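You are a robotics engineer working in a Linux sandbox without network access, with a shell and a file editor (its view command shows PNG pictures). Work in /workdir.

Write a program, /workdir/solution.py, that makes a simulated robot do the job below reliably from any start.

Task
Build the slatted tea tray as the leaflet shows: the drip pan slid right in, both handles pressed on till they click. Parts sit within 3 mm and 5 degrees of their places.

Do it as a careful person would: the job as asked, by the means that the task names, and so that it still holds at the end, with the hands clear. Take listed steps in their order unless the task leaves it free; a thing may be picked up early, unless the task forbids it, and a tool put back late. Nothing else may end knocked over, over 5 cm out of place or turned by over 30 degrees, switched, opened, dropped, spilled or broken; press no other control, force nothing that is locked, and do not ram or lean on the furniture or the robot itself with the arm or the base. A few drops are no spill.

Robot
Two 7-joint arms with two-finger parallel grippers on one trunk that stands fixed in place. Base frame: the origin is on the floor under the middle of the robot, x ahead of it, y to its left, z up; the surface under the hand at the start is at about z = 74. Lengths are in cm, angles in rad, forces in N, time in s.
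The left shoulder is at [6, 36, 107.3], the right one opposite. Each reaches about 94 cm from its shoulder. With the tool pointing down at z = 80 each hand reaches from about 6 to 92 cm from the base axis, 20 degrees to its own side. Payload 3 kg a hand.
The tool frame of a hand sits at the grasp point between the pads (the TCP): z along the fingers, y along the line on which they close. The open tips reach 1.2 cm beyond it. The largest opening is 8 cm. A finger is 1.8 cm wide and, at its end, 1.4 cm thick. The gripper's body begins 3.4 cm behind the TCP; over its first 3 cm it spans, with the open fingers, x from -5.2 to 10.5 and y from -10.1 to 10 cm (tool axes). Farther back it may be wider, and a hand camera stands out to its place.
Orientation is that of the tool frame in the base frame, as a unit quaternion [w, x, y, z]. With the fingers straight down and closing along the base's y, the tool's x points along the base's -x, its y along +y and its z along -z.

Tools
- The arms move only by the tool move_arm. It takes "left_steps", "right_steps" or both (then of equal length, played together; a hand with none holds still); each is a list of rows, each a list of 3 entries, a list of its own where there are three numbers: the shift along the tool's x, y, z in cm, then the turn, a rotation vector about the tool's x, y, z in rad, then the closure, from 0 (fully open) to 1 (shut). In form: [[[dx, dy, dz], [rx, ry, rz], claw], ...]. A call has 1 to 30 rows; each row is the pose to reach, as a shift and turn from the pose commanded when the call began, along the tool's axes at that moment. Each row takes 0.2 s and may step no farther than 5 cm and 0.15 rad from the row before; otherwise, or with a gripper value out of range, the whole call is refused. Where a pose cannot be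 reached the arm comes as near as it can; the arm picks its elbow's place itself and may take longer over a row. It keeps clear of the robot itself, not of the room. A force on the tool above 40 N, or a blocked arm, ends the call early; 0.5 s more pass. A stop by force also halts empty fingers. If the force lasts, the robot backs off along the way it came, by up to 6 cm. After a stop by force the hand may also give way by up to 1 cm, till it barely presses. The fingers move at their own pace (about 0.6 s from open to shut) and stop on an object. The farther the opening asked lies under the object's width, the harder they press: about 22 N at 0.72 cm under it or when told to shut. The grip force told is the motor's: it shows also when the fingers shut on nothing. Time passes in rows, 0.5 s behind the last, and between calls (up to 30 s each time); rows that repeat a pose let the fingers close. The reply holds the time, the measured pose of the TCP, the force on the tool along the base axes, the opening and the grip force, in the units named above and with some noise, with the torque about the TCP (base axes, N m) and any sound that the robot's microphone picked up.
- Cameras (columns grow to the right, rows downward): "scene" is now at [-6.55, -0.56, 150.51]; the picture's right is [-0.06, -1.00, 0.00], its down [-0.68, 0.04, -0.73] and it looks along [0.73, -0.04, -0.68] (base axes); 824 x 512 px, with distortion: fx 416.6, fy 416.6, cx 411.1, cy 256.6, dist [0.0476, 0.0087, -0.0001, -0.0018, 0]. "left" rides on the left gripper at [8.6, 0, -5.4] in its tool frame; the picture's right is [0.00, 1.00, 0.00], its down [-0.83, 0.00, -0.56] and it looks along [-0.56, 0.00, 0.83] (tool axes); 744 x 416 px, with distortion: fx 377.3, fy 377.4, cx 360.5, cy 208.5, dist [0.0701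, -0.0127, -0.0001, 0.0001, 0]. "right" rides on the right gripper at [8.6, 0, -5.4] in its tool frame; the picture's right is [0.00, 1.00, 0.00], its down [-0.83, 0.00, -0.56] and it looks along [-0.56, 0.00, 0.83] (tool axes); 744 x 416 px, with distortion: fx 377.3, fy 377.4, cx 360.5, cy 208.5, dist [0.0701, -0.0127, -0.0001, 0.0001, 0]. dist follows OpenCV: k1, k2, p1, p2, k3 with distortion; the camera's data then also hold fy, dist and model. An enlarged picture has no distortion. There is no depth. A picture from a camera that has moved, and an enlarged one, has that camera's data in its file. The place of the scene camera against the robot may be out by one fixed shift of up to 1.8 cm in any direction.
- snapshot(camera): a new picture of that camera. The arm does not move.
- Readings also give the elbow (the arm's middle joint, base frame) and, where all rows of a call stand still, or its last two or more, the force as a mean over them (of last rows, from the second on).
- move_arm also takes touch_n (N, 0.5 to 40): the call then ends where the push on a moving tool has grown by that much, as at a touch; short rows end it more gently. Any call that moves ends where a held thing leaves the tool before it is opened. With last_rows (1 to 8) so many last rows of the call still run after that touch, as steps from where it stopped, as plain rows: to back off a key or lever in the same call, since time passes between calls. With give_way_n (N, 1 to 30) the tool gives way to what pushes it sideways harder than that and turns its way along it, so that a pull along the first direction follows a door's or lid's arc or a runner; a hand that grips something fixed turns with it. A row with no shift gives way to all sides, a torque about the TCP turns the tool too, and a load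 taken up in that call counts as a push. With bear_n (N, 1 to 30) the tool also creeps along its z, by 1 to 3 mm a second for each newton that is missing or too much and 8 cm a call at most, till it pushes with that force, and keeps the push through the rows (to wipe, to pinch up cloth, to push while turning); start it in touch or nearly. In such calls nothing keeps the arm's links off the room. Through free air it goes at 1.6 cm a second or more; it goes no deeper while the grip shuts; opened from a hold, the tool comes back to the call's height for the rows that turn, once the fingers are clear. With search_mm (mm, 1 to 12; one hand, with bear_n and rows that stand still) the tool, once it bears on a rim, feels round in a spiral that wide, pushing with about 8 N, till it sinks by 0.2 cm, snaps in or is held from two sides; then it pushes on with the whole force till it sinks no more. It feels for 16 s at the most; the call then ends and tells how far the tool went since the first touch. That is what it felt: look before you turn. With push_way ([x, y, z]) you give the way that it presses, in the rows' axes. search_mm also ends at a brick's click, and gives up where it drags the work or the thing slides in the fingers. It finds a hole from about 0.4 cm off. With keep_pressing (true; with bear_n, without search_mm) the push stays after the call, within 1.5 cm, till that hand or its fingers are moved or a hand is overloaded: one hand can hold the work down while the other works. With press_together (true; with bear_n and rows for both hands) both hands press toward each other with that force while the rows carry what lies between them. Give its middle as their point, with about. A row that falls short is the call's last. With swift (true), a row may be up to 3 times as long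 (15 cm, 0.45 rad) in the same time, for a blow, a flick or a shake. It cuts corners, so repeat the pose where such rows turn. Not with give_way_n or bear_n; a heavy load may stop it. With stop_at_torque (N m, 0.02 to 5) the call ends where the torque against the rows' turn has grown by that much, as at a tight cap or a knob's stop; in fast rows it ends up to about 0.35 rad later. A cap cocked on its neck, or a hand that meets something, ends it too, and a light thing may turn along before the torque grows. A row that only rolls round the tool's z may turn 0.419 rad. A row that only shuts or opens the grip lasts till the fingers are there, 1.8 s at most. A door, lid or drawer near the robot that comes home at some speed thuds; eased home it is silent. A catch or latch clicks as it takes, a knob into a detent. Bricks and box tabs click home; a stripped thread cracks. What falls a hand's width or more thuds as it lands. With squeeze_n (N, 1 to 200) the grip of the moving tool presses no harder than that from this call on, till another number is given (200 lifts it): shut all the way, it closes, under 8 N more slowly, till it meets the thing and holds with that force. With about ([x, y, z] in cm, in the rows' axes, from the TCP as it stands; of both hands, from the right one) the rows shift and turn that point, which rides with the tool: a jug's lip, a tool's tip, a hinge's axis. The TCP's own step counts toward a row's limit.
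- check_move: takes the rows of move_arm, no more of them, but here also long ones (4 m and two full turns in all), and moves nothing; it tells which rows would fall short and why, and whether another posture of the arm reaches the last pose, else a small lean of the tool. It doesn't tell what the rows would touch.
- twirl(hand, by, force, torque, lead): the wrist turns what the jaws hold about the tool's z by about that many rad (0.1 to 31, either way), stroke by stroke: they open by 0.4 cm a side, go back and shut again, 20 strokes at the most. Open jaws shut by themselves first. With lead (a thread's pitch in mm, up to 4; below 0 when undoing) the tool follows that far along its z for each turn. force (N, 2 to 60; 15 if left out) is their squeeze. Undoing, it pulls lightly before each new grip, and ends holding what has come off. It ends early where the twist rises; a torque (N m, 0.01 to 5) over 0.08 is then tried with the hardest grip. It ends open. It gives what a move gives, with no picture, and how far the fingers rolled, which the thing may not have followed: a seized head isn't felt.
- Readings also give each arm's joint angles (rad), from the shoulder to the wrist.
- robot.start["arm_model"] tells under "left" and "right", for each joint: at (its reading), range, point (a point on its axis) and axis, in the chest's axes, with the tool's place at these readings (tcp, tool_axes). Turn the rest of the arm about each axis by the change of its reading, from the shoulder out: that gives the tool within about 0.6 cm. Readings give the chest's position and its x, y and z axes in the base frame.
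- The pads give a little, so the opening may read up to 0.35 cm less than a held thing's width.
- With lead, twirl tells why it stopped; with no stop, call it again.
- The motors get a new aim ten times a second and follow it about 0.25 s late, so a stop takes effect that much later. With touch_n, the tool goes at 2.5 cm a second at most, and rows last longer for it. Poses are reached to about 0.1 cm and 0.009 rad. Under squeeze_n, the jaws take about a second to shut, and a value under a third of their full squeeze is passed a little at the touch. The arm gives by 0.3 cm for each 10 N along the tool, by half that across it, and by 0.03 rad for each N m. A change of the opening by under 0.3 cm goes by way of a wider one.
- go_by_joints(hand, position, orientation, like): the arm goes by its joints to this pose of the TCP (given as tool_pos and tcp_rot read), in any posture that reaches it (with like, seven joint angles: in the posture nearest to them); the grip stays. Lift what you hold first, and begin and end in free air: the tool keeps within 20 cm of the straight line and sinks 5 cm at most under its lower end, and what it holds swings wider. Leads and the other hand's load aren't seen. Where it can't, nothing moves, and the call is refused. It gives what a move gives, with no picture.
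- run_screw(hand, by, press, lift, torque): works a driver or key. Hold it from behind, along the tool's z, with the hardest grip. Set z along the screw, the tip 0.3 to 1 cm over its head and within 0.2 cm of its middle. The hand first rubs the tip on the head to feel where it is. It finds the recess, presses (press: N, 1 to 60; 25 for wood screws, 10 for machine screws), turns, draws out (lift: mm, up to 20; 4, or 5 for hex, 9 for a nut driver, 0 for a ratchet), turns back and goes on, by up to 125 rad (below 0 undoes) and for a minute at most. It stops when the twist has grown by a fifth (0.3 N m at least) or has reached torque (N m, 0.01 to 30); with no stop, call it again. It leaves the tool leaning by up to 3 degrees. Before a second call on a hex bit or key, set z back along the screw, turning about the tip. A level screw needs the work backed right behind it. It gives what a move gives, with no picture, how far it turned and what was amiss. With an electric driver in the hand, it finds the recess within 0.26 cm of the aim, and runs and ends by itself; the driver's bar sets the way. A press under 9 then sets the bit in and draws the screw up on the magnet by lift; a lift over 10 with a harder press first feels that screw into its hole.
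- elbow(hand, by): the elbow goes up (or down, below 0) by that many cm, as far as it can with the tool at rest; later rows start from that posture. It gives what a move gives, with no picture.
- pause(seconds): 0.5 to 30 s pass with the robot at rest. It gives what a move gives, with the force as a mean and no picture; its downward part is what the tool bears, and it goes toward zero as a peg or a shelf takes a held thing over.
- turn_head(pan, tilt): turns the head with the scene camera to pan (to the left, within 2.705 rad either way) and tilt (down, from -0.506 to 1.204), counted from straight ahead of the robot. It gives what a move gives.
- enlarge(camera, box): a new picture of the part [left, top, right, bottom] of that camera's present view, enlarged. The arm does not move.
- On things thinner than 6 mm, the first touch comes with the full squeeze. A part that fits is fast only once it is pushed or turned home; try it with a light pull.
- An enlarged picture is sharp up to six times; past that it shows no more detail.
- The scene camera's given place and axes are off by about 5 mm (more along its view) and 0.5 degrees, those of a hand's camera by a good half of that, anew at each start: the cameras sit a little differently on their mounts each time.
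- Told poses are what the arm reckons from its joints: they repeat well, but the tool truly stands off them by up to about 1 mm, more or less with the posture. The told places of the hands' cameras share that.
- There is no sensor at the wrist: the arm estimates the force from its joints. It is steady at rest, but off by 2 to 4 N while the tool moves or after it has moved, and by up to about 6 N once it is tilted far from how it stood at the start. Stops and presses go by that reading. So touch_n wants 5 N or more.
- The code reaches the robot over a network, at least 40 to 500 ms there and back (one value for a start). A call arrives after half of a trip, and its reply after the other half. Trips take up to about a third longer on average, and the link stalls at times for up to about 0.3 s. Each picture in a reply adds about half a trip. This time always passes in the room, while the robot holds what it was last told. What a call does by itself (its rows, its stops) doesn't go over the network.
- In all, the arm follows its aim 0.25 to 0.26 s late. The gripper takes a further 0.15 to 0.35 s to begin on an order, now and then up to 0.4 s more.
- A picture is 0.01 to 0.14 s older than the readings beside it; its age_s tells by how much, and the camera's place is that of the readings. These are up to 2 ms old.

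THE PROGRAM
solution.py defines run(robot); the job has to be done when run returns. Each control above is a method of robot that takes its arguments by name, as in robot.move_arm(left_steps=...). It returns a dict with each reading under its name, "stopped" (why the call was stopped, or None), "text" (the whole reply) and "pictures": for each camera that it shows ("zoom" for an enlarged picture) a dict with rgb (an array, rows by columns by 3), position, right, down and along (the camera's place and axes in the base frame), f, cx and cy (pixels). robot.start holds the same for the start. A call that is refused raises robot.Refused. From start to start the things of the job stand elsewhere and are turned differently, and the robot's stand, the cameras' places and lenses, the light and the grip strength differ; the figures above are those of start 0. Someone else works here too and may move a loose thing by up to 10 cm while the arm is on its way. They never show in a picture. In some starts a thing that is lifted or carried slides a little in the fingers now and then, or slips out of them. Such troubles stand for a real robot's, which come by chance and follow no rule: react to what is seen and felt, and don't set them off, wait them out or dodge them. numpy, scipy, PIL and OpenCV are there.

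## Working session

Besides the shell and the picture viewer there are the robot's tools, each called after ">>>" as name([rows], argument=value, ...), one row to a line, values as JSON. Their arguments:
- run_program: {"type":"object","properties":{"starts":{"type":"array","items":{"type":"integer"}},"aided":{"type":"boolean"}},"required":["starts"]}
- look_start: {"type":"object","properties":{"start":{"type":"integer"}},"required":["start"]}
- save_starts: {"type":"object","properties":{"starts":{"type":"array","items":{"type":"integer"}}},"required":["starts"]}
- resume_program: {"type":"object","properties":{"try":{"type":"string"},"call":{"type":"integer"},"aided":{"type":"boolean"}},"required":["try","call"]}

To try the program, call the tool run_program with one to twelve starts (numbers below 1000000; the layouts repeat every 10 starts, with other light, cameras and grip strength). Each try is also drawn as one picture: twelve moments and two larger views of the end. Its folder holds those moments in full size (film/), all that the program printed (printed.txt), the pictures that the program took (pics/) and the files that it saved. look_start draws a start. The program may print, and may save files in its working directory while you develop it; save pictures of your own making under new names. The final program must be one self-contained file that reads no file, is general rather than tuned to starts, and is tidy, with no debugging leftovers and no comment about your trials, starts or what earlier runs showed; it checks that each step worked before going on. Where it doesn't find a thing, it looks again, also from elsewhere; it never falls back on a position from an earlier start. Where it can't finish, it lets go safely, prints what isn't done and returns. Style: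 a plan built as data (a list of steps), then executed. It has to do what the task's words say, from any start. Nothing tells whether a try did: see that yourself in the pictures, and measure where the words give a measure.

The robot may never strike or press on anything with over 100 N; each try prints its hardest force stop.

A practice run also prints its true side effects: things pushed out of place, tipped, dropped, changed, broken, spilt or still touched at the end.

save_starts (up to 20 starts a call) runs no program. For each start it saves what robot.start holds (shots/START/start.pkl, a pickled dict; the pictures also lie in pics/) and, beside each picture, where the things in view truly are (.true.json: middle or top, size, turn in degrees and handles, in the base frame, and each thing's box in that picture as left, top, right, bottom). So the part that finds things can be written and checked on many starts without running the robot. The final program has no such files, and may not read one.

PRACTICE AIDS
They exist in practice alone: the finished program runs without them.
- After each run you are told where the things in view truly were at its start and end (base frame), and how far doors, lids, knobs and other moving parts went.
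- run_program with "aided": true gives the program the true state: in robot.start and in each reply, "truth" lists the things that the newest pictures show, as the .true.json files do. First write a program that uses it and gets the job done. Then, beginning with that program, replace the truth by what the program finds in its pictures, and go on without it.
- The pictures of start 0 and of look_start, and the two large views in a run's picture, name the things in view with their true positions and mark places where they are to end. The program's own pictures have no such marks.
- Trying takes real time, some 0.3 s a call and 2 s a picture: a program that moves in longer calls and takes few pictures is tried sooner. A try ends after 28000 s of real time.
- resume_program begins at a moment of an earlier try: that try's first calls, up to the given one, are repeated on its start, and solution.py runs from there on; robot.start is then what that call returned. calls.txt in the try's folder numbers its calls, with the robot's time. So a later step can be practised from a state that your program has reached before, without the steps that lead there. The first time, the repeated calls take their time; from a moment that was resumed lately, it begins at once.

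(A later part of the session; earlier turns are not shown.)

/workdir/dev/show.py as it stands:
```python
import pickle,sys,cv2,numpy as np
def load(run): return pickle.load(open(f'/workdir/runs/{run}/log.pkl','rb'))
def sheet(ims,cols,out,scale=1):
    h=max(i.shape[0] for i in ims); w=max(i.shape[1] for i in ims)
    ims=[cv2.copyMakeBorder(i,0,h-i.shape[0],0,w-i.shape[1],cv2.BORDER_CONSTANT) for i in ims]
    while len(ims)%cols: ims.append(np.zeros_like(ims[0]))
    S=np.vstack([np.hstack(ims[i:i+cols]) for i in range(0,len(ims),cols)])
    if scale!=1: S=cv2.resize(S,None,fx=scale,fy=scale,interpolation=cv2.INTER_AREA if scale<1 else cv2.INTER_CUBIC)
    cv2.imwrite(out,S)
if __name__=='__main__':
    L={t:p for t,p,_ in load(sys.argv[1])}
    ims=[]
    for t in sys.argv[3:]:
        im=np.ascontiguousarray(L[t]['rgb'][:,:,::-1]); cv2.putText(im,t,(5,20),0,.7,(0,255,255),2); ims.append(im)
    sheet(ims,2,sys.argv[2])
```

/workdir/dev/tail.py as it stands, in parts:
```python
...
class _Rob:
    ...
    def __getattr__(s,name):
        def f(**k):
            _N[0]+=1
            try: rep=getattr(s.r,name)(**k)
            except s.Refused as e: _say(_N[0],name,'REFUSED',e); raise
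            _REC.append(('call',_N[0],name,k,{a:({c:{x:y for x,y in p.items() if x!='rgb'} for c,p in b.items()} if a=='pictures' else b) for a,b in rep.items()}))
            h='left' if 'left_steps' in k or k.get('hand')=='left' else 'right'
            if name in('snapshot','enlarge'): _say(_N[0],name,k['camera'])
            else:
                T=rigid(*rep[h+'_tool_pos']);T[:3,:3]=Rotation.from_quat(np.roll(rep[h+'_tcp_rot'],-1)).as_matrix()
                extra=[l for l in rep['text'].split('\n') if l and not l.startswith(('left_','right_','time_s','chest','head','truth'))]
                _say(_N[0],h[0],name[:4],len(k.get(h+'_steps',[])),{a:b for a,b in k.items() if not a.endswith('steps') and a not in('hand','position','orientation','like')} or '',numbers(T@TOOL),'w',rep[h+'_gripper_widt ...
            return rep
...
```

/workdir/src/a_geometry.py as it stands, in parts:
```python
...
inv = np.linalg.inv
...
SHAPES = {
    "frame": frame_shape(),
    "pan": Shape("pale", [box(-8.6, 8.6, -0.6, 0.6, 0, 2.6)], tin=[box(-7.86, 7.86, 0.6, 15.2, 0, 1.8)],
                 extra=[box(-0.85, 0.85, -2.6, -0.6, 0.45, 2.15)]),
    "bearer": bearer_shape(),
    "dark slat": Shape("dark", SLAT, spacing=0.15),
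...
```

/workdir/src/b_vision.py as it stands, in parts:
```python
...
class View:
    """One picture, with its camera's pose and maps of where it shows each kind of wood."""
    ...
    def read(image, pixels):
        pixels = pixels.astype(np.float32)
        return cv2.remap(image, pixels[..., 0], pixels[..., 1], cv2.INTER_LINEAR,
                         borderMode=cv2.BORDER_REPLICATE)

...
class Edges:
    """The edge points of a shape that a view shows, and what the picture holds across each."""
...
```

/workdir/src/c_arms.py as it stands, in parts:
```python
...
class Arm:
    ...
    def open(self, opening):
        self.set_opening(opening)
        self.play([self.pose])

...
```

```bash
cd /workdir; cat > dev/ov.py <<'E'
# usage: ov.py RUN n[,n..] [scale] [cols] : pictures of calls n with the fits drawn (n+ 'r' raw, 'c' colour maps)
import sys,glob,json,pickle; sys.path.insert(0,'dev')
from show import sheet
for f in sorted(glob.glob('/workdir/src/*.py')): exec(open(f).read())
np.set_printoptions(precision=2,suppress=True,linewidth=200)
def rec(run): return pickle.load(open(f'/workdir/runs/{run}/rec.pkl','rb'))
def picture(run,R,n):
    c=[r for r in R if r[0]=='call' and r[1]==n][0]; (cam,p),=c[4]['pictures'].items()
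    calls=[r[1] for r in R if r[0]=='call' and r[4].get('pictures')]; fs=[f for f in sorted(glob.glob(f'/workdir/runs/{run}/pics/*.png'),key=lambda f:int(f.split('/')[-1].split('_')[0])) if '/000_' not in f]
    f=fs[len(fs)-len(calls)+calls.index(n)]
    return dict(p,rgb=cv2.imread(f)[:,:,::-1].copy())
def view(run,R,n):
    fits=[r for r in R if r[0]=='fit' and r[1]==n]; p=picture(run,R,n)
    v=View(p,white=fits[0][7] if fits else None,fingers=fits[0][6] if fits else ())
    if fits: v.pose=fits[-1][4]
    return v,p,fits
if __name__=='__main__':
    run=sys.argv[1];R=rec(run);ims=[]
    for t in sys.argv[2].split(','):
        v,p,fits=view(run,R,int(t.rstrip('rc')));im=p['rgb'][:,:,::-1].copy()
        if t[-1]=='c': im=(np.dstack([v.wood[k] for k in('dark','frame','pale')])*255).astype(np.uint8)
        im=cv2.resize(im,None,fx=2,fy=2,interpolation=cv2.INTER_CUBIC)
        last={}
        for f in fits: last[f[2] if v.fingers else len(last)]=f
        for f in (last.values() if t[-1]!='r' else ()):
            if not v.fingers and sum(f[8][:3])<2.1: continue
            for u,w in Edges(v,SHAPES[f[2]],inv(v.pose)@f[3],f[5]).pixels: cv2.circle(im,(int(2*u+1),int(2*w+1)),1,(255,255,0) if f[2]=='frame' else (0,255,0),-1)
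        cv2.putText(im,t,(5,40),0,1.4,(0,255,255),3);ims.append(im)
    sheet(ims,int(sys.argv[4]) if len(sys.argv)>4 else 2,'/workdir/pics/a.png',float(sys.argv[3]) if len(sys.argv)>3 else .5)
E
python3 dev/ov.py 007_start1 12,12c,27,27c; grep "^19 " runs/007_start1/log.txt
```

```text
19 r move 18 {'touch_n': 6.0} [ 71.88 -11.18  80.61   0.14   0.18  77.34] w 0.0 F [1.2, -0.6, 1.2] t 36.0 stopped in row 13 (right hand): the force on the tool changed by as much as was asked; the commanded pose now lies on the row's line, as far along as the tool got right joints allow a turn about the tool's z of: [3.491, -2.967]
```

View /workdir/pics/a.png

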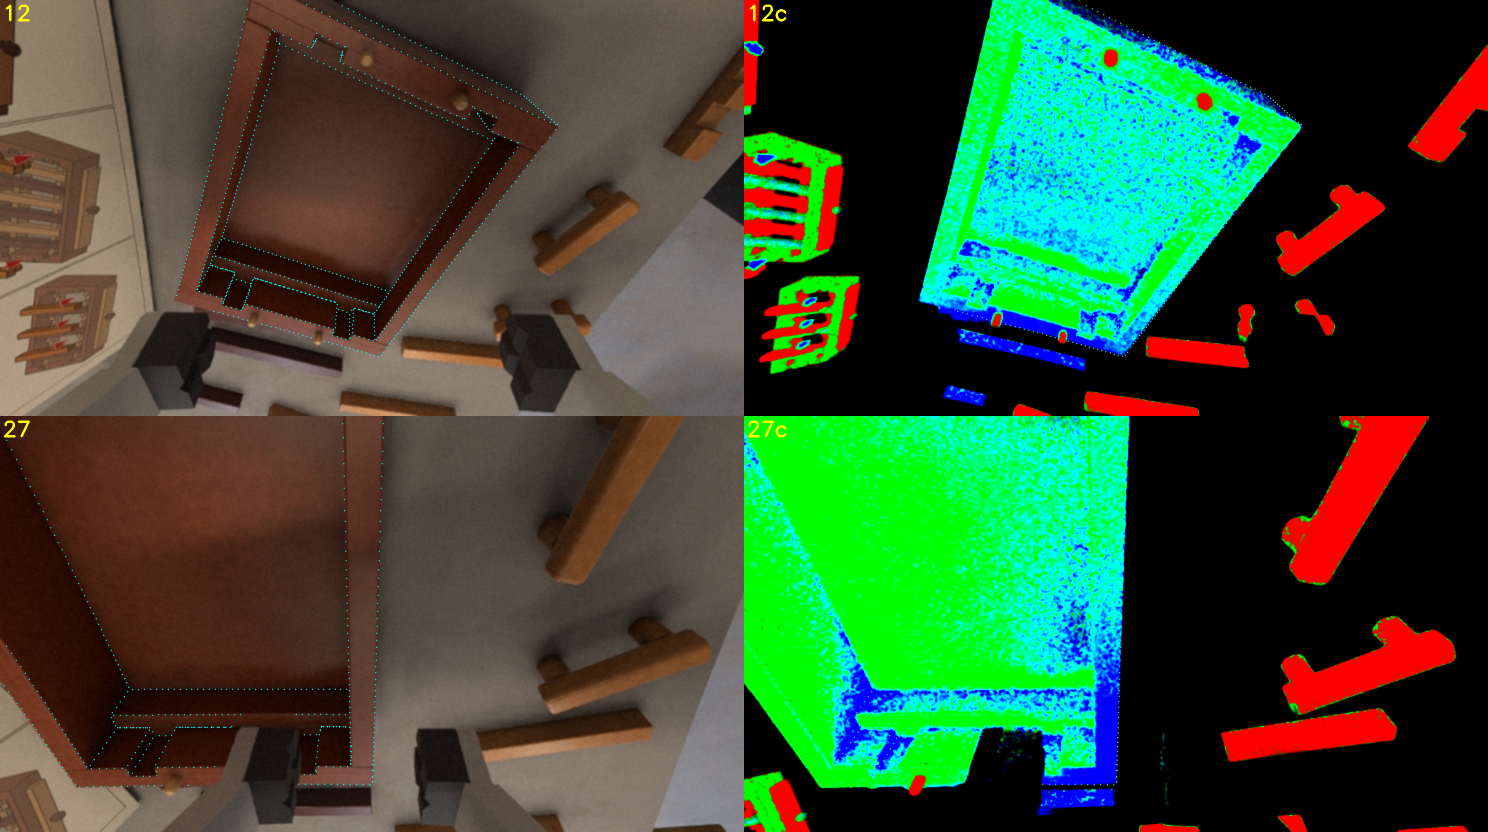

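```bash
cd /workdir && ls && ls src dev runs && cat dev/build.sh && cat dev/tail.py && cat src/a_geometry.py
```

```text
__pycache__
dev
pics
runs
shots
solution.py
src
start0
dev:
base0.py
build.sh
col.py
fit0.py
lay.py
lay2.py
m1.py
m2.py
m3.py
ov.py
show.py
t2.py
t_plan.py
t_survey.py
tail.py
x.pkl

runs:
002_start0
003_start0
004_start0
004_start1
004_start2
004_start3
004_start4
004_start5
004_start6
004_start7
004_start8
004_start9
005_start4
006_start4
007_start0
007_start1

src:
a_geometry.py
b_vision.py
c_arms.py
d_table.py
e_job.py
#!/bin/bash
cd /workdir; cat src/*.py > solution.py; [ "$1" = final ] || cat dev/tail.py $1 >> solution.py; python3 -m py_compile solution.py && wc -l solution.py


# ======== dev recorder (not part of the final program)
import pickle as _pk, time as _tm, traceback as _tb
_LOG=open('log.txt','w'); _REC=[]; _N=[0]
np.set_printoptions(precision=2,suppress=True,linewidth=250)
_print=print
def _say(*a): _LOG.write(' '.join(str(b) for b in a)+'\n'); _LOG.flush()
def print(*a): _say('##',_N[0],*a); _REC.append(('print',_N[0],a))
class _Rob:
    def __init__(s,r): s.r=r; s.start=r.start; s.Refused=r.Refused
    def __getattr__(s,name):
        def f(**k):
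            _N[0]+=1
            try: rep=getattr(s.r,name)(**k)
            except s.Refused as e: _say(_N[0],name,'REFUSED',e); raise
            _REC.append(('call',_N[0],name,k,{a:({c:{x:y for x,y in p.items() if x!='rgb'} for c,p in b.items()} if a=='pictures' else b) for a,b in rep.items()}))
            h='left' if 'left_steps' in k or k.get('hand')=='left' else 'right'
            if name in('snapshot','enlarge'): _say(_N[0],name,k['camera'])
            else:
                T=rigid(*rep[h+'_tool_pos']);T[:3,:3]=Rotation.from_quat(np.roll(rep[h+'_tcp_rot'],-1)).as_matrix()
                extra=[l for l in rep['text'].split('\n') if l and not l.startswith(('left_','right_','time_s','chest','head','truth'))]
                _say(_N[0],h[0],name[:4],len(k.get(h+'_steps',[])),{a:b for a,b in k.items() if not a.endswith('steps') and a not in('hand','position','orientation','like')} or '',numbers(T@TOOL),'w',rep[h+'_gripper_width'],'F',rep[h+'_force'],'t',rep['time_s'],rep['stopped'] or '',*[e[:200] for e in extra if e!=rep['stopped']])
            return rep
        return f
_View=View.__init__
def _vi(s,*a,**k): _View(s,*a,**k); s.n=_N[0]
View.__init__=_vi
_lk=likeness
def likeness(view,shape,pose,blockers=()):
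    r=_lk(view,shape,pose,blockers); kind=[k for k,v in SHAPES.items() if v is shape][0]
    _REC.append(('fit',view.n,kind,pose.copy(),view.pose.copy(),list(blockers),list(view.fingers),view.white,(r.edges,r.outline,r.ends,r.count)))
    if view.fingers: _say('   fit',view.n,kind,numbers(pose),np.array([r.edges,r.outline,r.ends]),r.count)
    return r
_gb=Job.get_bearings
def _gb2(s): _gb(s); _say('   bearings level %.2f'%s.level,'mount',numbers(s.right.mount),'shift',s.scene_shift,'frame',numbers(s.frame.pose))
Job.get_bearings=_gb2
_sv=Job.survey
def _sv2(s):
    _sv(s); _say('   survey frame',numbers(s.frame.pose)[[0,1,5]],*[p.kind[:6]+str(numbers(p.pose)[[0,1,5]].round().astype(int).tolist()).replace(' ','') for p in s.table.loose])
    _REC.append(('state',_N[0],dict(level=s.level,shift=s.scene_shift,mount=s.right.mount,frame=s.frame.pose,done=len(s.done),whites=[a.white for a in s.arms])))
Job.survey=_sv2
_run=run
def run(robot):
    try: _run(_Rob(robot))
    except BaseException as e:
        _say(_tb.format_exc()); _print('EXC',repr(e)[:300],'at call',_N[0])
    finally:
        _pk.dump(_REC,open('rec.pkl','wb'))
        for r in _REC:
            if r[0]=='print' and not str(r[2][0]).startswith('moving'): _print(r[1],*r[2])
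"""Build the slatted tea tray: drip pan, bearers, dark slats, pale slats, handles.

Lengths are in cm and angles in degrees. A pose is a 4 x 4 matrix; a part's own axes have their
origin under its middle, x along its length and z up.
"""
import collections
import functools
import itertools
from dataclasses import dataclass

import cv2
import numpy as np
from scipy import ndimage
from scipy.spatial.transform import Rotation

inv = np.linalg.inv
X, Y, Z, ROLL, PITCH, YAW = range(6)


# ---------------------------------------------------------------- poses

def rigid(x=0.0, y=0.0, z=0.0, roll=0.0, pitch=0.0, yaw=0.0):
    pose = np.eye(4)
    pose[:3, :3] = Rotation.from_euler("xyz", (roll, pitch, yaw), degrees=True).as_matrix()
    pose[:3, 3] = x, y, z
    return pose


def numbers(pose):
    """The six numbers from which rigid() makes this pose."""
    return np.r_[pose[:3, 3], Rotation.from_matrix(pose[:3, :3]).as_euler("xyz", degrees=True)]


def carry(pose, points):
    """The points as a pose, or as each of a stack of poses, places them."""
    return np.asarray(points, float) @ np.swapaxes(pose[..., :3, :3], -1, -2) + pose[..., None, :3, 3]


def raised(pose, height):
    return rigid(z=height) @ pose


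def heading(pose):
    return np.degrees(np.arctan2(pose[..., 1, 0], pose[..., 0, 0]))


def wrap(angle):
    return (angle + 180.0) % 360.0 - 180.0


def apart(a, b):
    """Level distance between two poses."""
    return np.linalg.norm(a[..., :2, 3] - b[..., :2, 3], axis=-1)


def turn_between(a, b):
    return np.abs(wrap(heading(a) - heading(b)))


def tilted(point, **angles):
    """A turn about the given point."""
    return rigid(*point) @ rigid(**angles) @ inv(rigid(*point))


def box(x0, x1, y0, y1, z0, z1):
    return np.sort([[x0, y0, z0], [x1, y1, z1]], axis=0)


def corners(block):
    return np.array(list(itertools.product(*block.T)))


def underside(block, spacing):
    """Points that cover the bottom of a box."""
    x, y = (np.linspace(a, b, int((b - a) / spacing) + 2) for a, b in block.T[:2])
    return np.array([(a, b, block[0, Z]) for a in x for b in y])


def hull(points):
    return cv2.convexHull(np.ascontiguousarray(points[:, :2], np.float32))[:, 0]


def crosses(boxes, points, eye, start=0.0):
    """Which of the sight lines from points to eye meet one of the boxes, beyond the share start."""
    way = eye - points
    way = np.where(np.abs(way) < 1e-9, 1e-9, way)[:, None]
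    a, b = (boxes[:, 0] - points[:, None]) / way, (boxes[:, 1] - points[:, None]) / way
    enter, leave = np.minimum(a, b).max(2), np.maximum(a, b).min(2)
    return ((enter < leave) & (leave > start) & (enter < 1.0)).any(1)


# ---------------------------------------------------------------- the parts of the kit

class Shape:
    """A part as a union of boxes, with points along its edges for fitting it to pictures.

    wood: boxes in the part's colour; turned: round pieces in that colour, which give no edges;
    tin: boxes of which only the top rim is fitted; extra: pieces that only take up room.
    """

    def __init__(self, colour, wood, turned=(), tin=(), extra=(), bevel=0.04, spacing=0.25):
        self.colour, self.period = colour, 360.0 if tin else 180.0
        self.coloured = np.array([*wood, *turned], float)
        self.boxes = np.array([*wood, *turned, *tin, *extra], float)
        self.bounds = np.array([self.boxes[:, 0].min(0), self.boxes[:, 1].max(0)])
        edges = [self._edges(block, bevel, spacing) for block in wood]
        edges += [self._rim(block, spacing) for block in tin]
        self.points, self.along, self.outward = (np.concatenate(e) for e in zip(*edges))

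    def _edges(self, block, bevel, spacing):
        points, along, outward = [], [], []
        for axis in range(3):
            a, b = np.eye(3)[(axis + 1) % 3], np.eye(3)[(axis + 2) % 3]
            count = max(1, int((block[1, axis] - block[0, axis]) / spacing))
            share = np.outer((np.arange(count) + 0.5) / count, np.eye(3)[axis])
            sides = np.array([a + b, a - b, b - a, -a - b])
            for corner in (0 * a, a, b, a + b):
                line = block[0] + (share + corner) * (block[1] - block[0])
                probes = (line[:, None] + 0.02 * sides)[:, :, None]
                solid = ((probes > self.boxes[:, 0]) & (probes < self.boxes[:, 1])).all(3).any(2)
                edge = solid.sum(1) % 2 == 1
                out = -(solid[edge] @ sides) / np.sqrt(2)
                points.append(line[edge] - 0.41 * bevel * out * (solid[edge].sum(1) == 1)[:, None])
                along.append(np.tile(np.eye(3)[axis], (edge.sum(), 1)))
                outward.append(out)
        return np.concatenate(points), np.concatenate(along), np.concatenate(outward)

    @staticmethod
    def _rim(block, spacing):
        (x0, y0, _), (x1, y1, top) = block
        ends = [((x, y0 + 1), (x, y1 - 1)) for x in (x0, x1)] + [((x0 + 1, y1), (x1 - 1, y1))]
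        lines = [np.linspace(a, b, int(np.hypot(*np.subtract(b, a)) / spacing / 2)) for a, b in ends]
        flat = np.concatenate(lines)
        along = np.concatenate([np.tile(np.eye(3)[k], (len(line), 1)) for k, line in zip((1, 1, 0), lines)])
        return np.c_[flat, np.full(len(flat), top)], along, np.tile([0.0, 0.0, 1.0], (len(flat), 1))


WALL_TOP, DOWEL_TOP, FLOOR_TOP, POCKET_FLOOR = 5.2, 6.2, 0.5, 2.6
BEARER_Y, DOWEL_X, DOWEL_Y = 4.2, 9.85, 2.5
BEARER_HEIGHT, NOTCH_FLOOR, SLAT_HEIGHT, HANDLE_HEIGHT = 1.75, 1.0, 1.6, 3.0
NOTCH_X = [2.8 * (k - 2.5) for k in range(6)]


def frame_shape():
    wood = [box(-10.65, 10.65, -8, 8, 0, FLOOR_TOP), box(-9.05, 9.05, 6.8, 8, FLOOR_TOP, WALL_TOP),
            box(-9.05, 9.05, -8, -6.8, 2.55, WALL_TOP)]
    for s in (-1, 1):
        wood += [box(9.75 * s, 10.65 * s, -8, 8, FLOOR_TOP, WALL_TOP),
                 box(9.05 * s, 9.75 * s, -8, 8, FLOOR_TOP, 2.55),
                 box(8.0 * s, 9.05 * s, -8, 6.8, FLOOR_TOP, 2.55)]
        wood += [box(9.05 * s, 9.75 * s, y0, y1, 2.55, WALL_TOP)
                 for y0, y1 in ((-8, -4.91), (-3.49, 3.49), (4.91, 8))]
    dowels = [box(x - 0.33, x + 0.33, y - 0.33, y + 0.33, WALL_TOP, DOWEL_TOP)
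              for x in (-DOWEL_X, DOWEL_X) for y in (-DOWEL_Y, DOWEL_Y)]
    return Shape("frame", wood, extra=dowels, spacing=0.35)


def bearer_shape():
    ends = [-9.69] + [x + s * 0.71 for x in NOTCH_X for s in (-1, 1)] + [9.69]
    teeth = [box(a, b, -0.65, 0.65, NOTCH_FLOOR, BEARER_HEIGHT) for a, b in zip(ends[::2], ends[1::2])]
    return Shape("pale", [box(-9.69, 9.69, -0.65, 0.65, 0, NOTCH_FLOOR)] + teeth, spacing=0.2)


SLAT = [box(-6.7, 6.7, -0.65, 0.65, 0, SLAT_HEIGHT)]
SHAPES = {
    "frame": frame_shape(),
    "pan": Shape("pale", [box(-8.6, 8.6, -0.6, 0.6, 0, 2.6)], tin=[box(-7.86, 7.86, 0.6, 15.2, 0, 1.8)],
                 extra=[box(-0.85, 0.85, -2.6, -0.6, 0.45, 2.15)]),
    "bearer": bearer_shape(),
    "dark slat": Shape("dark", SLAT, spacing=0.15),
    "pale slat": Shape("pale", SLAT, spacing=0.15),
    "handle": Shape("pale", [box(-3.8, 3.8, -0.7, 0.7, 1.8, HANDLE_HEIGHT)],
                    turned=[box(x - 0.7, x + 0.7, -0.7, 0.7, 0, 1.8) for x in (-DOWEL_Y, DOWEL_Y)],
                    bevel=0.2, spacing=0.12),
}


@dataclass(eq=False)
class Part:
    kind: str
    pose: np.ndarray

    @property
    def shape(self):
        return SHAPES[self.kind]

    def solid(self):
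        return self.pose, self.shape.boxes

    def outline(self, margin=0.0):
        """The corners of its footprint on the table."""
        return hull(carry(self.pose, corners(self.shape.bounds + margin * np.array([[-1.0], [1.0]]))))
```

```bash
cd /workdir && cat src/b_vision.py
```

```text
# ---------------------------------------------------------------- seeing

HUES = {"pale": (39, 70), "frame": (11, 38), "dark": (-15, 20)}


def ramp(value, low, high):
    return np.clip((value - low) / (high - low), 0.0, 1.0)


class View:
    """One picture, with its camera's pose and maps of where it shows each kind of wood."""

    def __init__(self, picture, mount=np.eye(4), shift=np.zeros(3), white=None, fingers=()):
        self.told = np.eye(4)
        axes = np.stack([picture["right"], picture["down"], picture["along"]], axis=1)
        self.told[:3, :3], self.told[:3, 3] = Rotation.from_matrix(axes).as_matrix(), picture["position"]
        self.pose, self.fingers = rigid(*shift) @ self.told @ mount, fingers
        self.focal, self.centre = picture["f"], np.array([picture["cx"], picture["cy"]])
        self.lens = picture.get("dist", (0.0, 0.0))
        self.size = np.array(picture["rgb"].shape[1::-1])
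        rgb = picture["rgb"].astype(np.float32)
        self.light = cv2.GaussianBlur(np.log(rgb + 12), (0, 0), 0.8)
        smooth = np.log(cv2.GaussianBlur(rgb, (0, 0), 0.9) + 14)
        self.tint = np.dstack([smooth[..., 0] - smooth[..., 1], smooth[..., 1] - smooth[..., 2]])
        self.white = self._table_tint() if white is None else white
        a, b = (self.tint - self.white).transpose(2, 0, 1)
        self.vivid, hue = np.hypot(a, b), np.degrees(np.arctan2(b, a))
        self.wood = {name: (ramp(self.vivid, 0.11, 0.22) * ramp(hue, low - 4, low + 4)
                            * ramp(hue, high + 4, high - 4)).astype(np.float32)
                     for name, (low, high) in HUES.items()}

    def _table_tint(self):
        """The table top is grey, so its tint is the camera's colour cast."""
        x, y = np.mgrid[57:92:1.0, -45:20:1.0]
        spots = self.pixels(np.c_[x.ravel(), y.ravel(), np.full(x.size, 74.0)])
        u, v = spots[self.shows(spots)].astype(int).T
        tints = self.tint[v, u]
        greyer = tints[tints.sum(1) <= np.percentile(tints.sum(1), 70)]
        return np.median(greyer, axis=0)

    def project(self, points):
        """Pixels of points that are given in the camera's axes."""
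        flat = points[:, :2] / np.maximum(points[:, 2:], 0.5)
        square = np.minimum((flat ** 2).sum(1, keepdims=True), 2.5)
        return flat * (1 + self.lens[0] * square + self.lens[1] * square ** 2) * self.focal + self.centre

    def pixels(self, points):
        return self.project(carry(inv(self.pose), points))

    def shows(self, pixels, margin=3):
        return ((pixels > margin) & (pixels < self.size - 1 - margin)).all(1)

    @staticmethod
    def read(image, pixels):
        pixels = pixels.astype(np.float32)
        return cv2.remap(image, pixels[..., 0], pixels[..., 1], cv2.INTER_LINEAR,
                         borderMode=cv2.BORDER_REPLICATE)

    def silhouette(self, part, grow=0):
        """Where the picture would show the part's wood."""
        mask = np.zeros(self.size[::-1], np.uint8)
        for block in part.shape.coloured:
            spots = self.pixels(carry(part.pose, corners(block)))
            cv2.fillConvexPoly(mask, cv2.convexHull(np.round(spots).astype(np.int32)), 1)
        return cv2.dilate(mask, np.ones((2 * grow + 1,) * 2, np.uint8))


class Edges:
    """The edge points of a shape that a view shows, and what the picture holds across each."""

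    def __init__(self, view, shape, in_camera, blockers):
        eye = inv(in_camera)[:3, 3]
        points = carry(in_camera, shape.points)
        seen = np.flatnonzero(view.shows(view.project(points)) & (points[:, 2] > 1.0))
        lifted = shape.points[seen] + 0.12 * shape.outward[seen]
        clear = ~crosses(shape.boxes, lifted, eye)
        for pose, boxes in [*blockers, *view.fingers]:
            into = inv(pose) @ view.pose @ in_camera
            clear &= ~crosses(boxes, carry(into, lifted), carry(into, [eye])[0])
        self.view, self.colour, seen = view, shape.colour, seen[clear]
        self.points, along = shape.points[seen], shape.along[seen]
        self.pixels = self.at(in_camera)
        step = view.project(carry(in_camera, self.points + 0.01 * along)) - self.pixels
        self.tangent = step / (np.linalg.norm(step, axis=1, keepdims=True) + 1e-9)
        self.normal = self.tangent @ [[0.0, 1.0], [-1.0, 0.0]]
        self.cm_per_pixel = points[seen, 2] / view.focal
        across = np.cross(along, self.points - eye)
        across /= np.linalg.norm(across, axis=1, keepdims=True) + 1e-9
        shift = view.project(carry(in_camera, self.points + 0.01 * across)) - self.pixels
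        across *= np.sign((shift * self.normal).sum(1))[:, None]
        before, after = (crosses(shape.coloured, self.points + s * across, eye, -9.0) for s in (-0.15, 0.15))
        self.side = after.astype(float) - before

    def __len__(self):
        return len(self.points)

    def at(self, in_camera):
        return self.view.project(carry(in_camera, self.points))

    def offsets(self, in_camera):
        """How far across its edge each point lies, in pixels, with the shape at another pose."""
        return ((self.at(in_camera) - self.pixels) * self.normal).sum(1)

    def _lines(self, image, steps):
        line = self.pixels[:, None] + self.normal[:, None] * steps[:, None]
        return sum(self.view.read(image, line + s * self.tangent[:, None]) for s in (-1.5, 0.0, 1.5)) / 3

    def contrast(self, reach):
        """Edge strength across each point at half-pixel steps, from -reach to reach."""
        line = self._lines(self.view.light, np.arange(-2 * reach - 1, 2 * reach + 2) / 2)
        change = line[:, 2:] - line[:, :-2]
        grey = change.mean(2)
        return np.sqrt(grey ** 2 + 4 * ((change - grey[..., None]) ** 2).sum(2))

    def border(self, reach, width=2):
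        """How well the wood's colour ends across each point of the outline, at the same steps."""
        line = self._lines(self.view.wood[self.colour], np.arange(-2 * (reach + width), 2 * (reach + width) + 1) / 2)
        return (line[:, 4 * width:] - line[:, :-4 * width]) * self.side[:, None]

    def nearest(self, reach):
        """The offset of the likeliest picture edge within reach of each point, and its weight."""
        strength = self.contrast(reach + 1)
        steps = np.arange(-2 * reach - 1, 2 * reach + 2) / 2
        left, mid, right = strength[:, :-2], strength[:, 1:-1], strength[:, 2:]
        peaks = (mid >= left) & (mid > right)
        best = np.argmax(peaks * mid * np.exp(-0.5 * (steps / reach) ** 2), axis=1)
        left, mid, right, found = (a[np.arange(len(best)), best] for a in (left, mid, right, peaks))
        offset = steps[best] + 0.25 * (left - right) / np.minimum(left - 2 * mid + right, -1e-6)
        return offset * found, found * ramp(mid, 0.015, 0.08)


def nudge(axis, amount):
    return rigid(*(amount * np.eye(6)[axis]))


def search(view, shape, pose, spans, blockers=()):
    """The pose, within spans {axis: size} of the given one, whose edges suit the picture best."""
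    axes, sizes = list(spans), np.array(list(spans.values()), float)
    grid = np.array(list(itertools.product(np.linspace(-1, 1, 9), repeat=len(axes))))
    for _ in range(4):
        in_camera = inv(view.pose) @ pose
        edges = Edges(view, shape, in_camera, blockers)
        if len(edges) < 12:
            break
        slopes = np.array([edges.offsets(in_camera @ nudge(a, s / 20)) * 20 for a, s in zip(axes, sizes)])
        pitch = np.percentile(np.abs(slopes).sum(0), 70) / 4
        reach = int(min(np.abs(slopes).sum(0).max(), 110)) + 2
        merit = 0.6 * ramp(edges.contrast(reach), 0.015, 0.09) + edges.border(reach, int(max(2, pitch / 2)))
        merit = ndimage.gaussian_filter1d(ndimage.maximum_filter1d(merit, int(pitch) + 1), 0.6 * pitch + 0.5)
        index = np.clip(np.round(2 * (grid @ slopes + reach)).astype(int), 0, 4 * reach)
        best = grid[np.argmax(merit[np.arange(len(edges)), index].mean(1) - 0.004 * (grid ** 2).sum(1))]
        pose = pose @ rigid(*(np.eye(6)[axes].T @ (best * sizes)))
        if pitch < 2.0:
            break
        sizes = sizes / 2.5
    return pose


def adjust(views, shape, in_camera, spreads, blockers=(), reaches=(4, 3, 2, 2)):
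    """Fit numbers v, each expected within its spread of 0, so that in_camera(view, v) suits the views."""
    spreads = np.asarray(spreads, float)
    values = np.zeros(len(spreads))
    for reach in reaches:
        slopes, misses, weights, scales = [], [], [], []
        for view in views:
            edges = Edges(view, shape, in_camera(view, values), blockers)
            if len(edges) < 12:
                continue
            offset, weight = edges.nearest(reach)
            rows = [edges.offsets(in_camera(view, values + 0.02 * s)) / 0.02 for s in np.diag(spreads)]
            slopes.append(np.array(rows).T)
            misses.append(offset)
            weights.append(weight * 25 / max(weight.sum(), 50))
            scales.append(np.hypot(0.6, 0.012 / edges.cm_per_pixel))
        if not slopes:
            break
        slope, miss, weight, scale = (np.concatenate(a) for a in (slopes, misses, weights, scales))
        change = np.zeros(len(spreads))
        for _ in range(4):
            trust = weight / (scale ** 2 + (miss - slope @ change) ** 2 * 2 / reach)
            change = np.linalg.solve((slope.T * trust) @ slope + np.eye(len(spreads)),
                                     (slope.T * trust) @ miss - values / spreads)
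        values = values + change * spreads
    return values


def refine(view, shape, pose, spreads, blockers=()):
    """The pose fitted to the picture's edges along the axes in spreads {axis: expected error}."""
    basis = np.eye(6)[list(spreads)].T
    values = adjust([view], shape, lambda v, x: inv(v.pose) @ pose @ rigid(*(basis @ x)),
                    list(spreads.values()), blockers)
    return pose @ rigid(*(basis @ values))


@dataclass
class Likeness:
    """How well a picture bears a pose out; each share runs from 0 to 1."""
    edges: float = 0.0
    outline: float = 0.0
    ends: float = 0.0
    count: int = 0

    @property
    def score(self):
        return (self.edges + self.outline + self.ends) / 3


def likeness(view, shape, pose, blockers=()):
    edges = Edges(view, shape, inv(view.pose) @ pose, blockers)
    if len(edges) < 12:
        return Likeness()
    offset, weight = edges.nearest(3)
    close = weight * (np.abs(offset) < np.hypot(1.2, 0.05 / edges.cm_per_pixel))
    border, rim = edges.border(0, 3)[:, 0], edges.side != 0
    tip = shape.coloured[:, 1, X].max() - 0.12
    ends = [border[rim & (s * edges.points[:, X] > tip)] for s in (-1, 1)]
    ends = [end.mean() for end in ends if len(end) > 2]
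    outline = border[rim].mean() if rim.any() else 0.0
    return Likeness(close.mean(), outline, min(ends, default=outline), len(edges))


def fit_lying(view, part, within, blockers=(), turn=8.0):
    """A part fitted to a picture as it lies level, near where it is taken to be."""
    pose = search(view, part.shape, part.pose, {X: within, Y: within, YAW: turn}, blockers)
    pose = refine(view, part.shape, pose, {X: 0.5, Y: 0.5, YAW: 3.0}, blockers)
    return Part(part.kind, pose), likeness(view, part.shape, pose, blockers)


class Ground:
    """The table seen from straight above, as maps over a grid of the base's x and y."""
    STEP, LOW, HIGH = 0.25, np.array([46.0, -66.0]), np.array([104.0, 46.0])

    def __init__(self, view, level):
        self.view, self.level = view, level
        self.x, self.y = np.mgrid[self.LOW[0]:self.HIGH[0]:self.STEP, self.LOW[1]:self.HIGH[1]:self.STEP]

    def flat(self, image, height=0.0):
        """A map of an image of the view, for what lies at that height over the table."""
        spots = self.view.pixels(np.c_[self.x.ravel(), self.y.ravel(), np.full(self.x.size, self.level + height)])
        return self.view.read(image, spots.reshape(*self.x.shape, 2)) * self.view.shows(spots).reshape(self.x.shape)

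    def cells(self, outline):
        mask = np.zeros(self.x.shape, np.uint8)
        cv2.fillConvexPoly(mask, np.round((outline - self.LOW) / self.STEP).astype(np.int32)[:, ::-1], 1)
        return mask > 0

    def under(self, cells, points):
        """What a map holds under each point."""
        index = np.round((points[..., :2] - self.LOW) / self.STEP).astype(int)
        return cells[index[..., 0].clip(0, cells.shape[0] - 1), index[..., 1].clip(0, cells.shape[1] - 1)]

    def top_and_leaflet(self, parts):
        """The table top, which is plain grey, and the bright card that stands on it."""
        grey = self.flat(self.view.light.mean(2))
        plain = (self.flat(cv2.GaussianBlur(self.view.vivid, (0, 0), 1.0)) < 0.11) & (grey > 0)
        grey -= np.median(grey[plain])
        trend = np.stack([np.ones_like(grey), self.x, self.y], axis=-1)
        covered = np.any([self.cells(part.outline(4.0)) for part in parts if "slat" not in part.kind], axis=0)
        for _ in range(2):
            patch = ndimage.binary_opening(plain & (np.abs(grey) < 0.2), iterations=2)
            patch &= largest(patch | covered)
            grey = grey - trend @ np.linalg.lstsq(trend[patch], grey[patch], rcond=None)[0]
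        top = self.cells(hull(np.c_[self.x[patch], self.y[patch]]))
        card = ndimage.binary_opening((grey > 0.19) & ndimage.binary_erosion(top, iterations=8) & ~covered, iterations=2)
        return top, self.cells(hull(np.c_[self.x[card], self.y[card]])) if card.sum() > 400 else card

    def _stamp(self, shape, pose, height):
        """Weights for a map: positive where the shape would show, negative beside it and off its ends."""
        half, eye = int((np.abs(shape.coloured[..., :2]).max() * 1.25 + 4) / self.STEP), self.view.pose[:3, 3]
        inside = np.zeros((2 * half + 1,) * 2, np.uint8)
        for k in np.argsort(-np.linalg.norm(carry(pose, shape.boxes.mean(1)) - eye, axis=1)):
            rays = carry(pose, corners(shape.boxes[k])) - eye
            spots = (eye + rays * (self.level + height - eye[Z]) / rays[:, 2:] - pose[:3, 3])[:, 1::-1]
            spots = np.round(spots / self.STEP + half).astype(np.int32)
            cv2.fillConvexPoly(inside, cv2.convexHull(spots), int(k < len(shape.coloured)))
        gap = cv2.distanceTransform(1 - inside, cv2.DIST_L2, 3) * self.STEP
        along = np.abs(np.tensordot(pose[:2, 0], np.mgrid[-half:half + 1, -half:half + 1] * self.STEP, 1))
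        ring, ends = (gap > 0.5) & (gap < 1.2), along > shape.coloured[..., X].max() + 0.4
        zones = (1.0, inside), (-0.5, ring & ~ends), (-0.5, ring & ends)
        return sum(weight * zone / max(zone.sum(), 1) for weight, zone in zones).astype(np.float32)

    def matches(self, image, shape, count, near):
        """Poses at which the image shows the shape as it would look near that place, best first."""
        height = shape.coloured[..., Z].mean()
        filled, yaws = self.flat(image, height), np.arange(0.0, shape.period, 6.0)
        stamps = (self._stamp(shape, rigid(*near, self.level, yaw=yaw), height) for yaw in yaws)
        merits = [cv2.filter2D(filled, -1, stamp, borderType=cv2.BORDER_CONSTANT) for stamp in stamps]
        merit, turn = np.max(merits, axis=0), np.argmax(merits, axis=0)
        peaks = np.argwhere((merit == ndimage.maximum_filter(merit, 11)) & (merit > 0.42))
        peaks = sorted(map(tuple, peaks), key=lambda cell: -merit[cell])[:count]
        return [rigid(self.x[cell], self.y[cell], self.level, yaw=yaws[turn[cell]]) for cell in peaks]


def largest(mask):
    labels, _ = ndimage.label(mask)
    return mask & (labels == np.argmax(np.bincount(labels.ravel(), mask.ravel())))


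def either_way(view, part, within, blockers=()):
    """Fit a part that is not symmetric both ways round, and keep the way that suits better."""
    fits = [fit_lying(view, Part(part.kind, part.pose @ rigid(yaw=yaw)), within, blockers) for yaw in (0, 180)]
    return max(fits, key=lambda fit: fit[1].score)


def guess_frame(ground):
    """Rough poses of the frame, each good to within a half turn."""
    image, shape = ground.view.wood["frame"], SHAPES["frame"]
    places = [pose[:2, 3] for pose in ground.matches(image, shape, 1, (78.0, -12.0))]
    return [pose for place in places for pose in ground.matches(image, shape, 2, place)]


def slot_side(views, frame):
    """The frame, or the frame turned by half: as the views show the table through its slot, or not."""
    ways, vote = [frame, Part("frame", frame.pose @ rigid(yaw=180))], 0.0
    for view in views:
        shown = [view.silhouette(way).astype(float) for way in ways]
        vote += ((shown[0] - shown[1]) * (view.wood["frame"] - 0.5)).sum()
    return ways[int(vote < 0)]


def find_loose(ground, wanted, known, near=(72.0, -10.0)):
    """The parts in wanted {kind: count} that lie on the table, apart from those known."""
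    view, blockers, found = ground.view, [part.solid() for part in known], []
    taken = sum((view.silhouette(part, 1) for part in known), np.zeros(view.size[::-1])) > 0
    # A handle looks much like the end of a slat, so the long parts are accounted for first.
    for kinds in (wanted.keys() - {"handle"}, wanted.keys() & {"handle"}):
        fits = [(either_way if kind == "pan" else fit_lying)(view, Part(kind, pose), 1.2, blockers)
                for kind in sorted(kinds)
                for pose in ground.matches(view.wood[SHAPES[kind].colour] * ~taken, SHAPES[kind],
                                           2 * wanted[kind] + 4, near)]
        for part, like in sorted(fits, key=lambda fit: -fit[1].score):
            own = view.silhouette(part) > 0
            spare = sum(other.kind == part.kind for other in found) < wanted[part.kind]
            if spare and like.score > 0.55 and taken[own].mean() < 0.4:
                found.append(part)
                taken |= own
    return found
```

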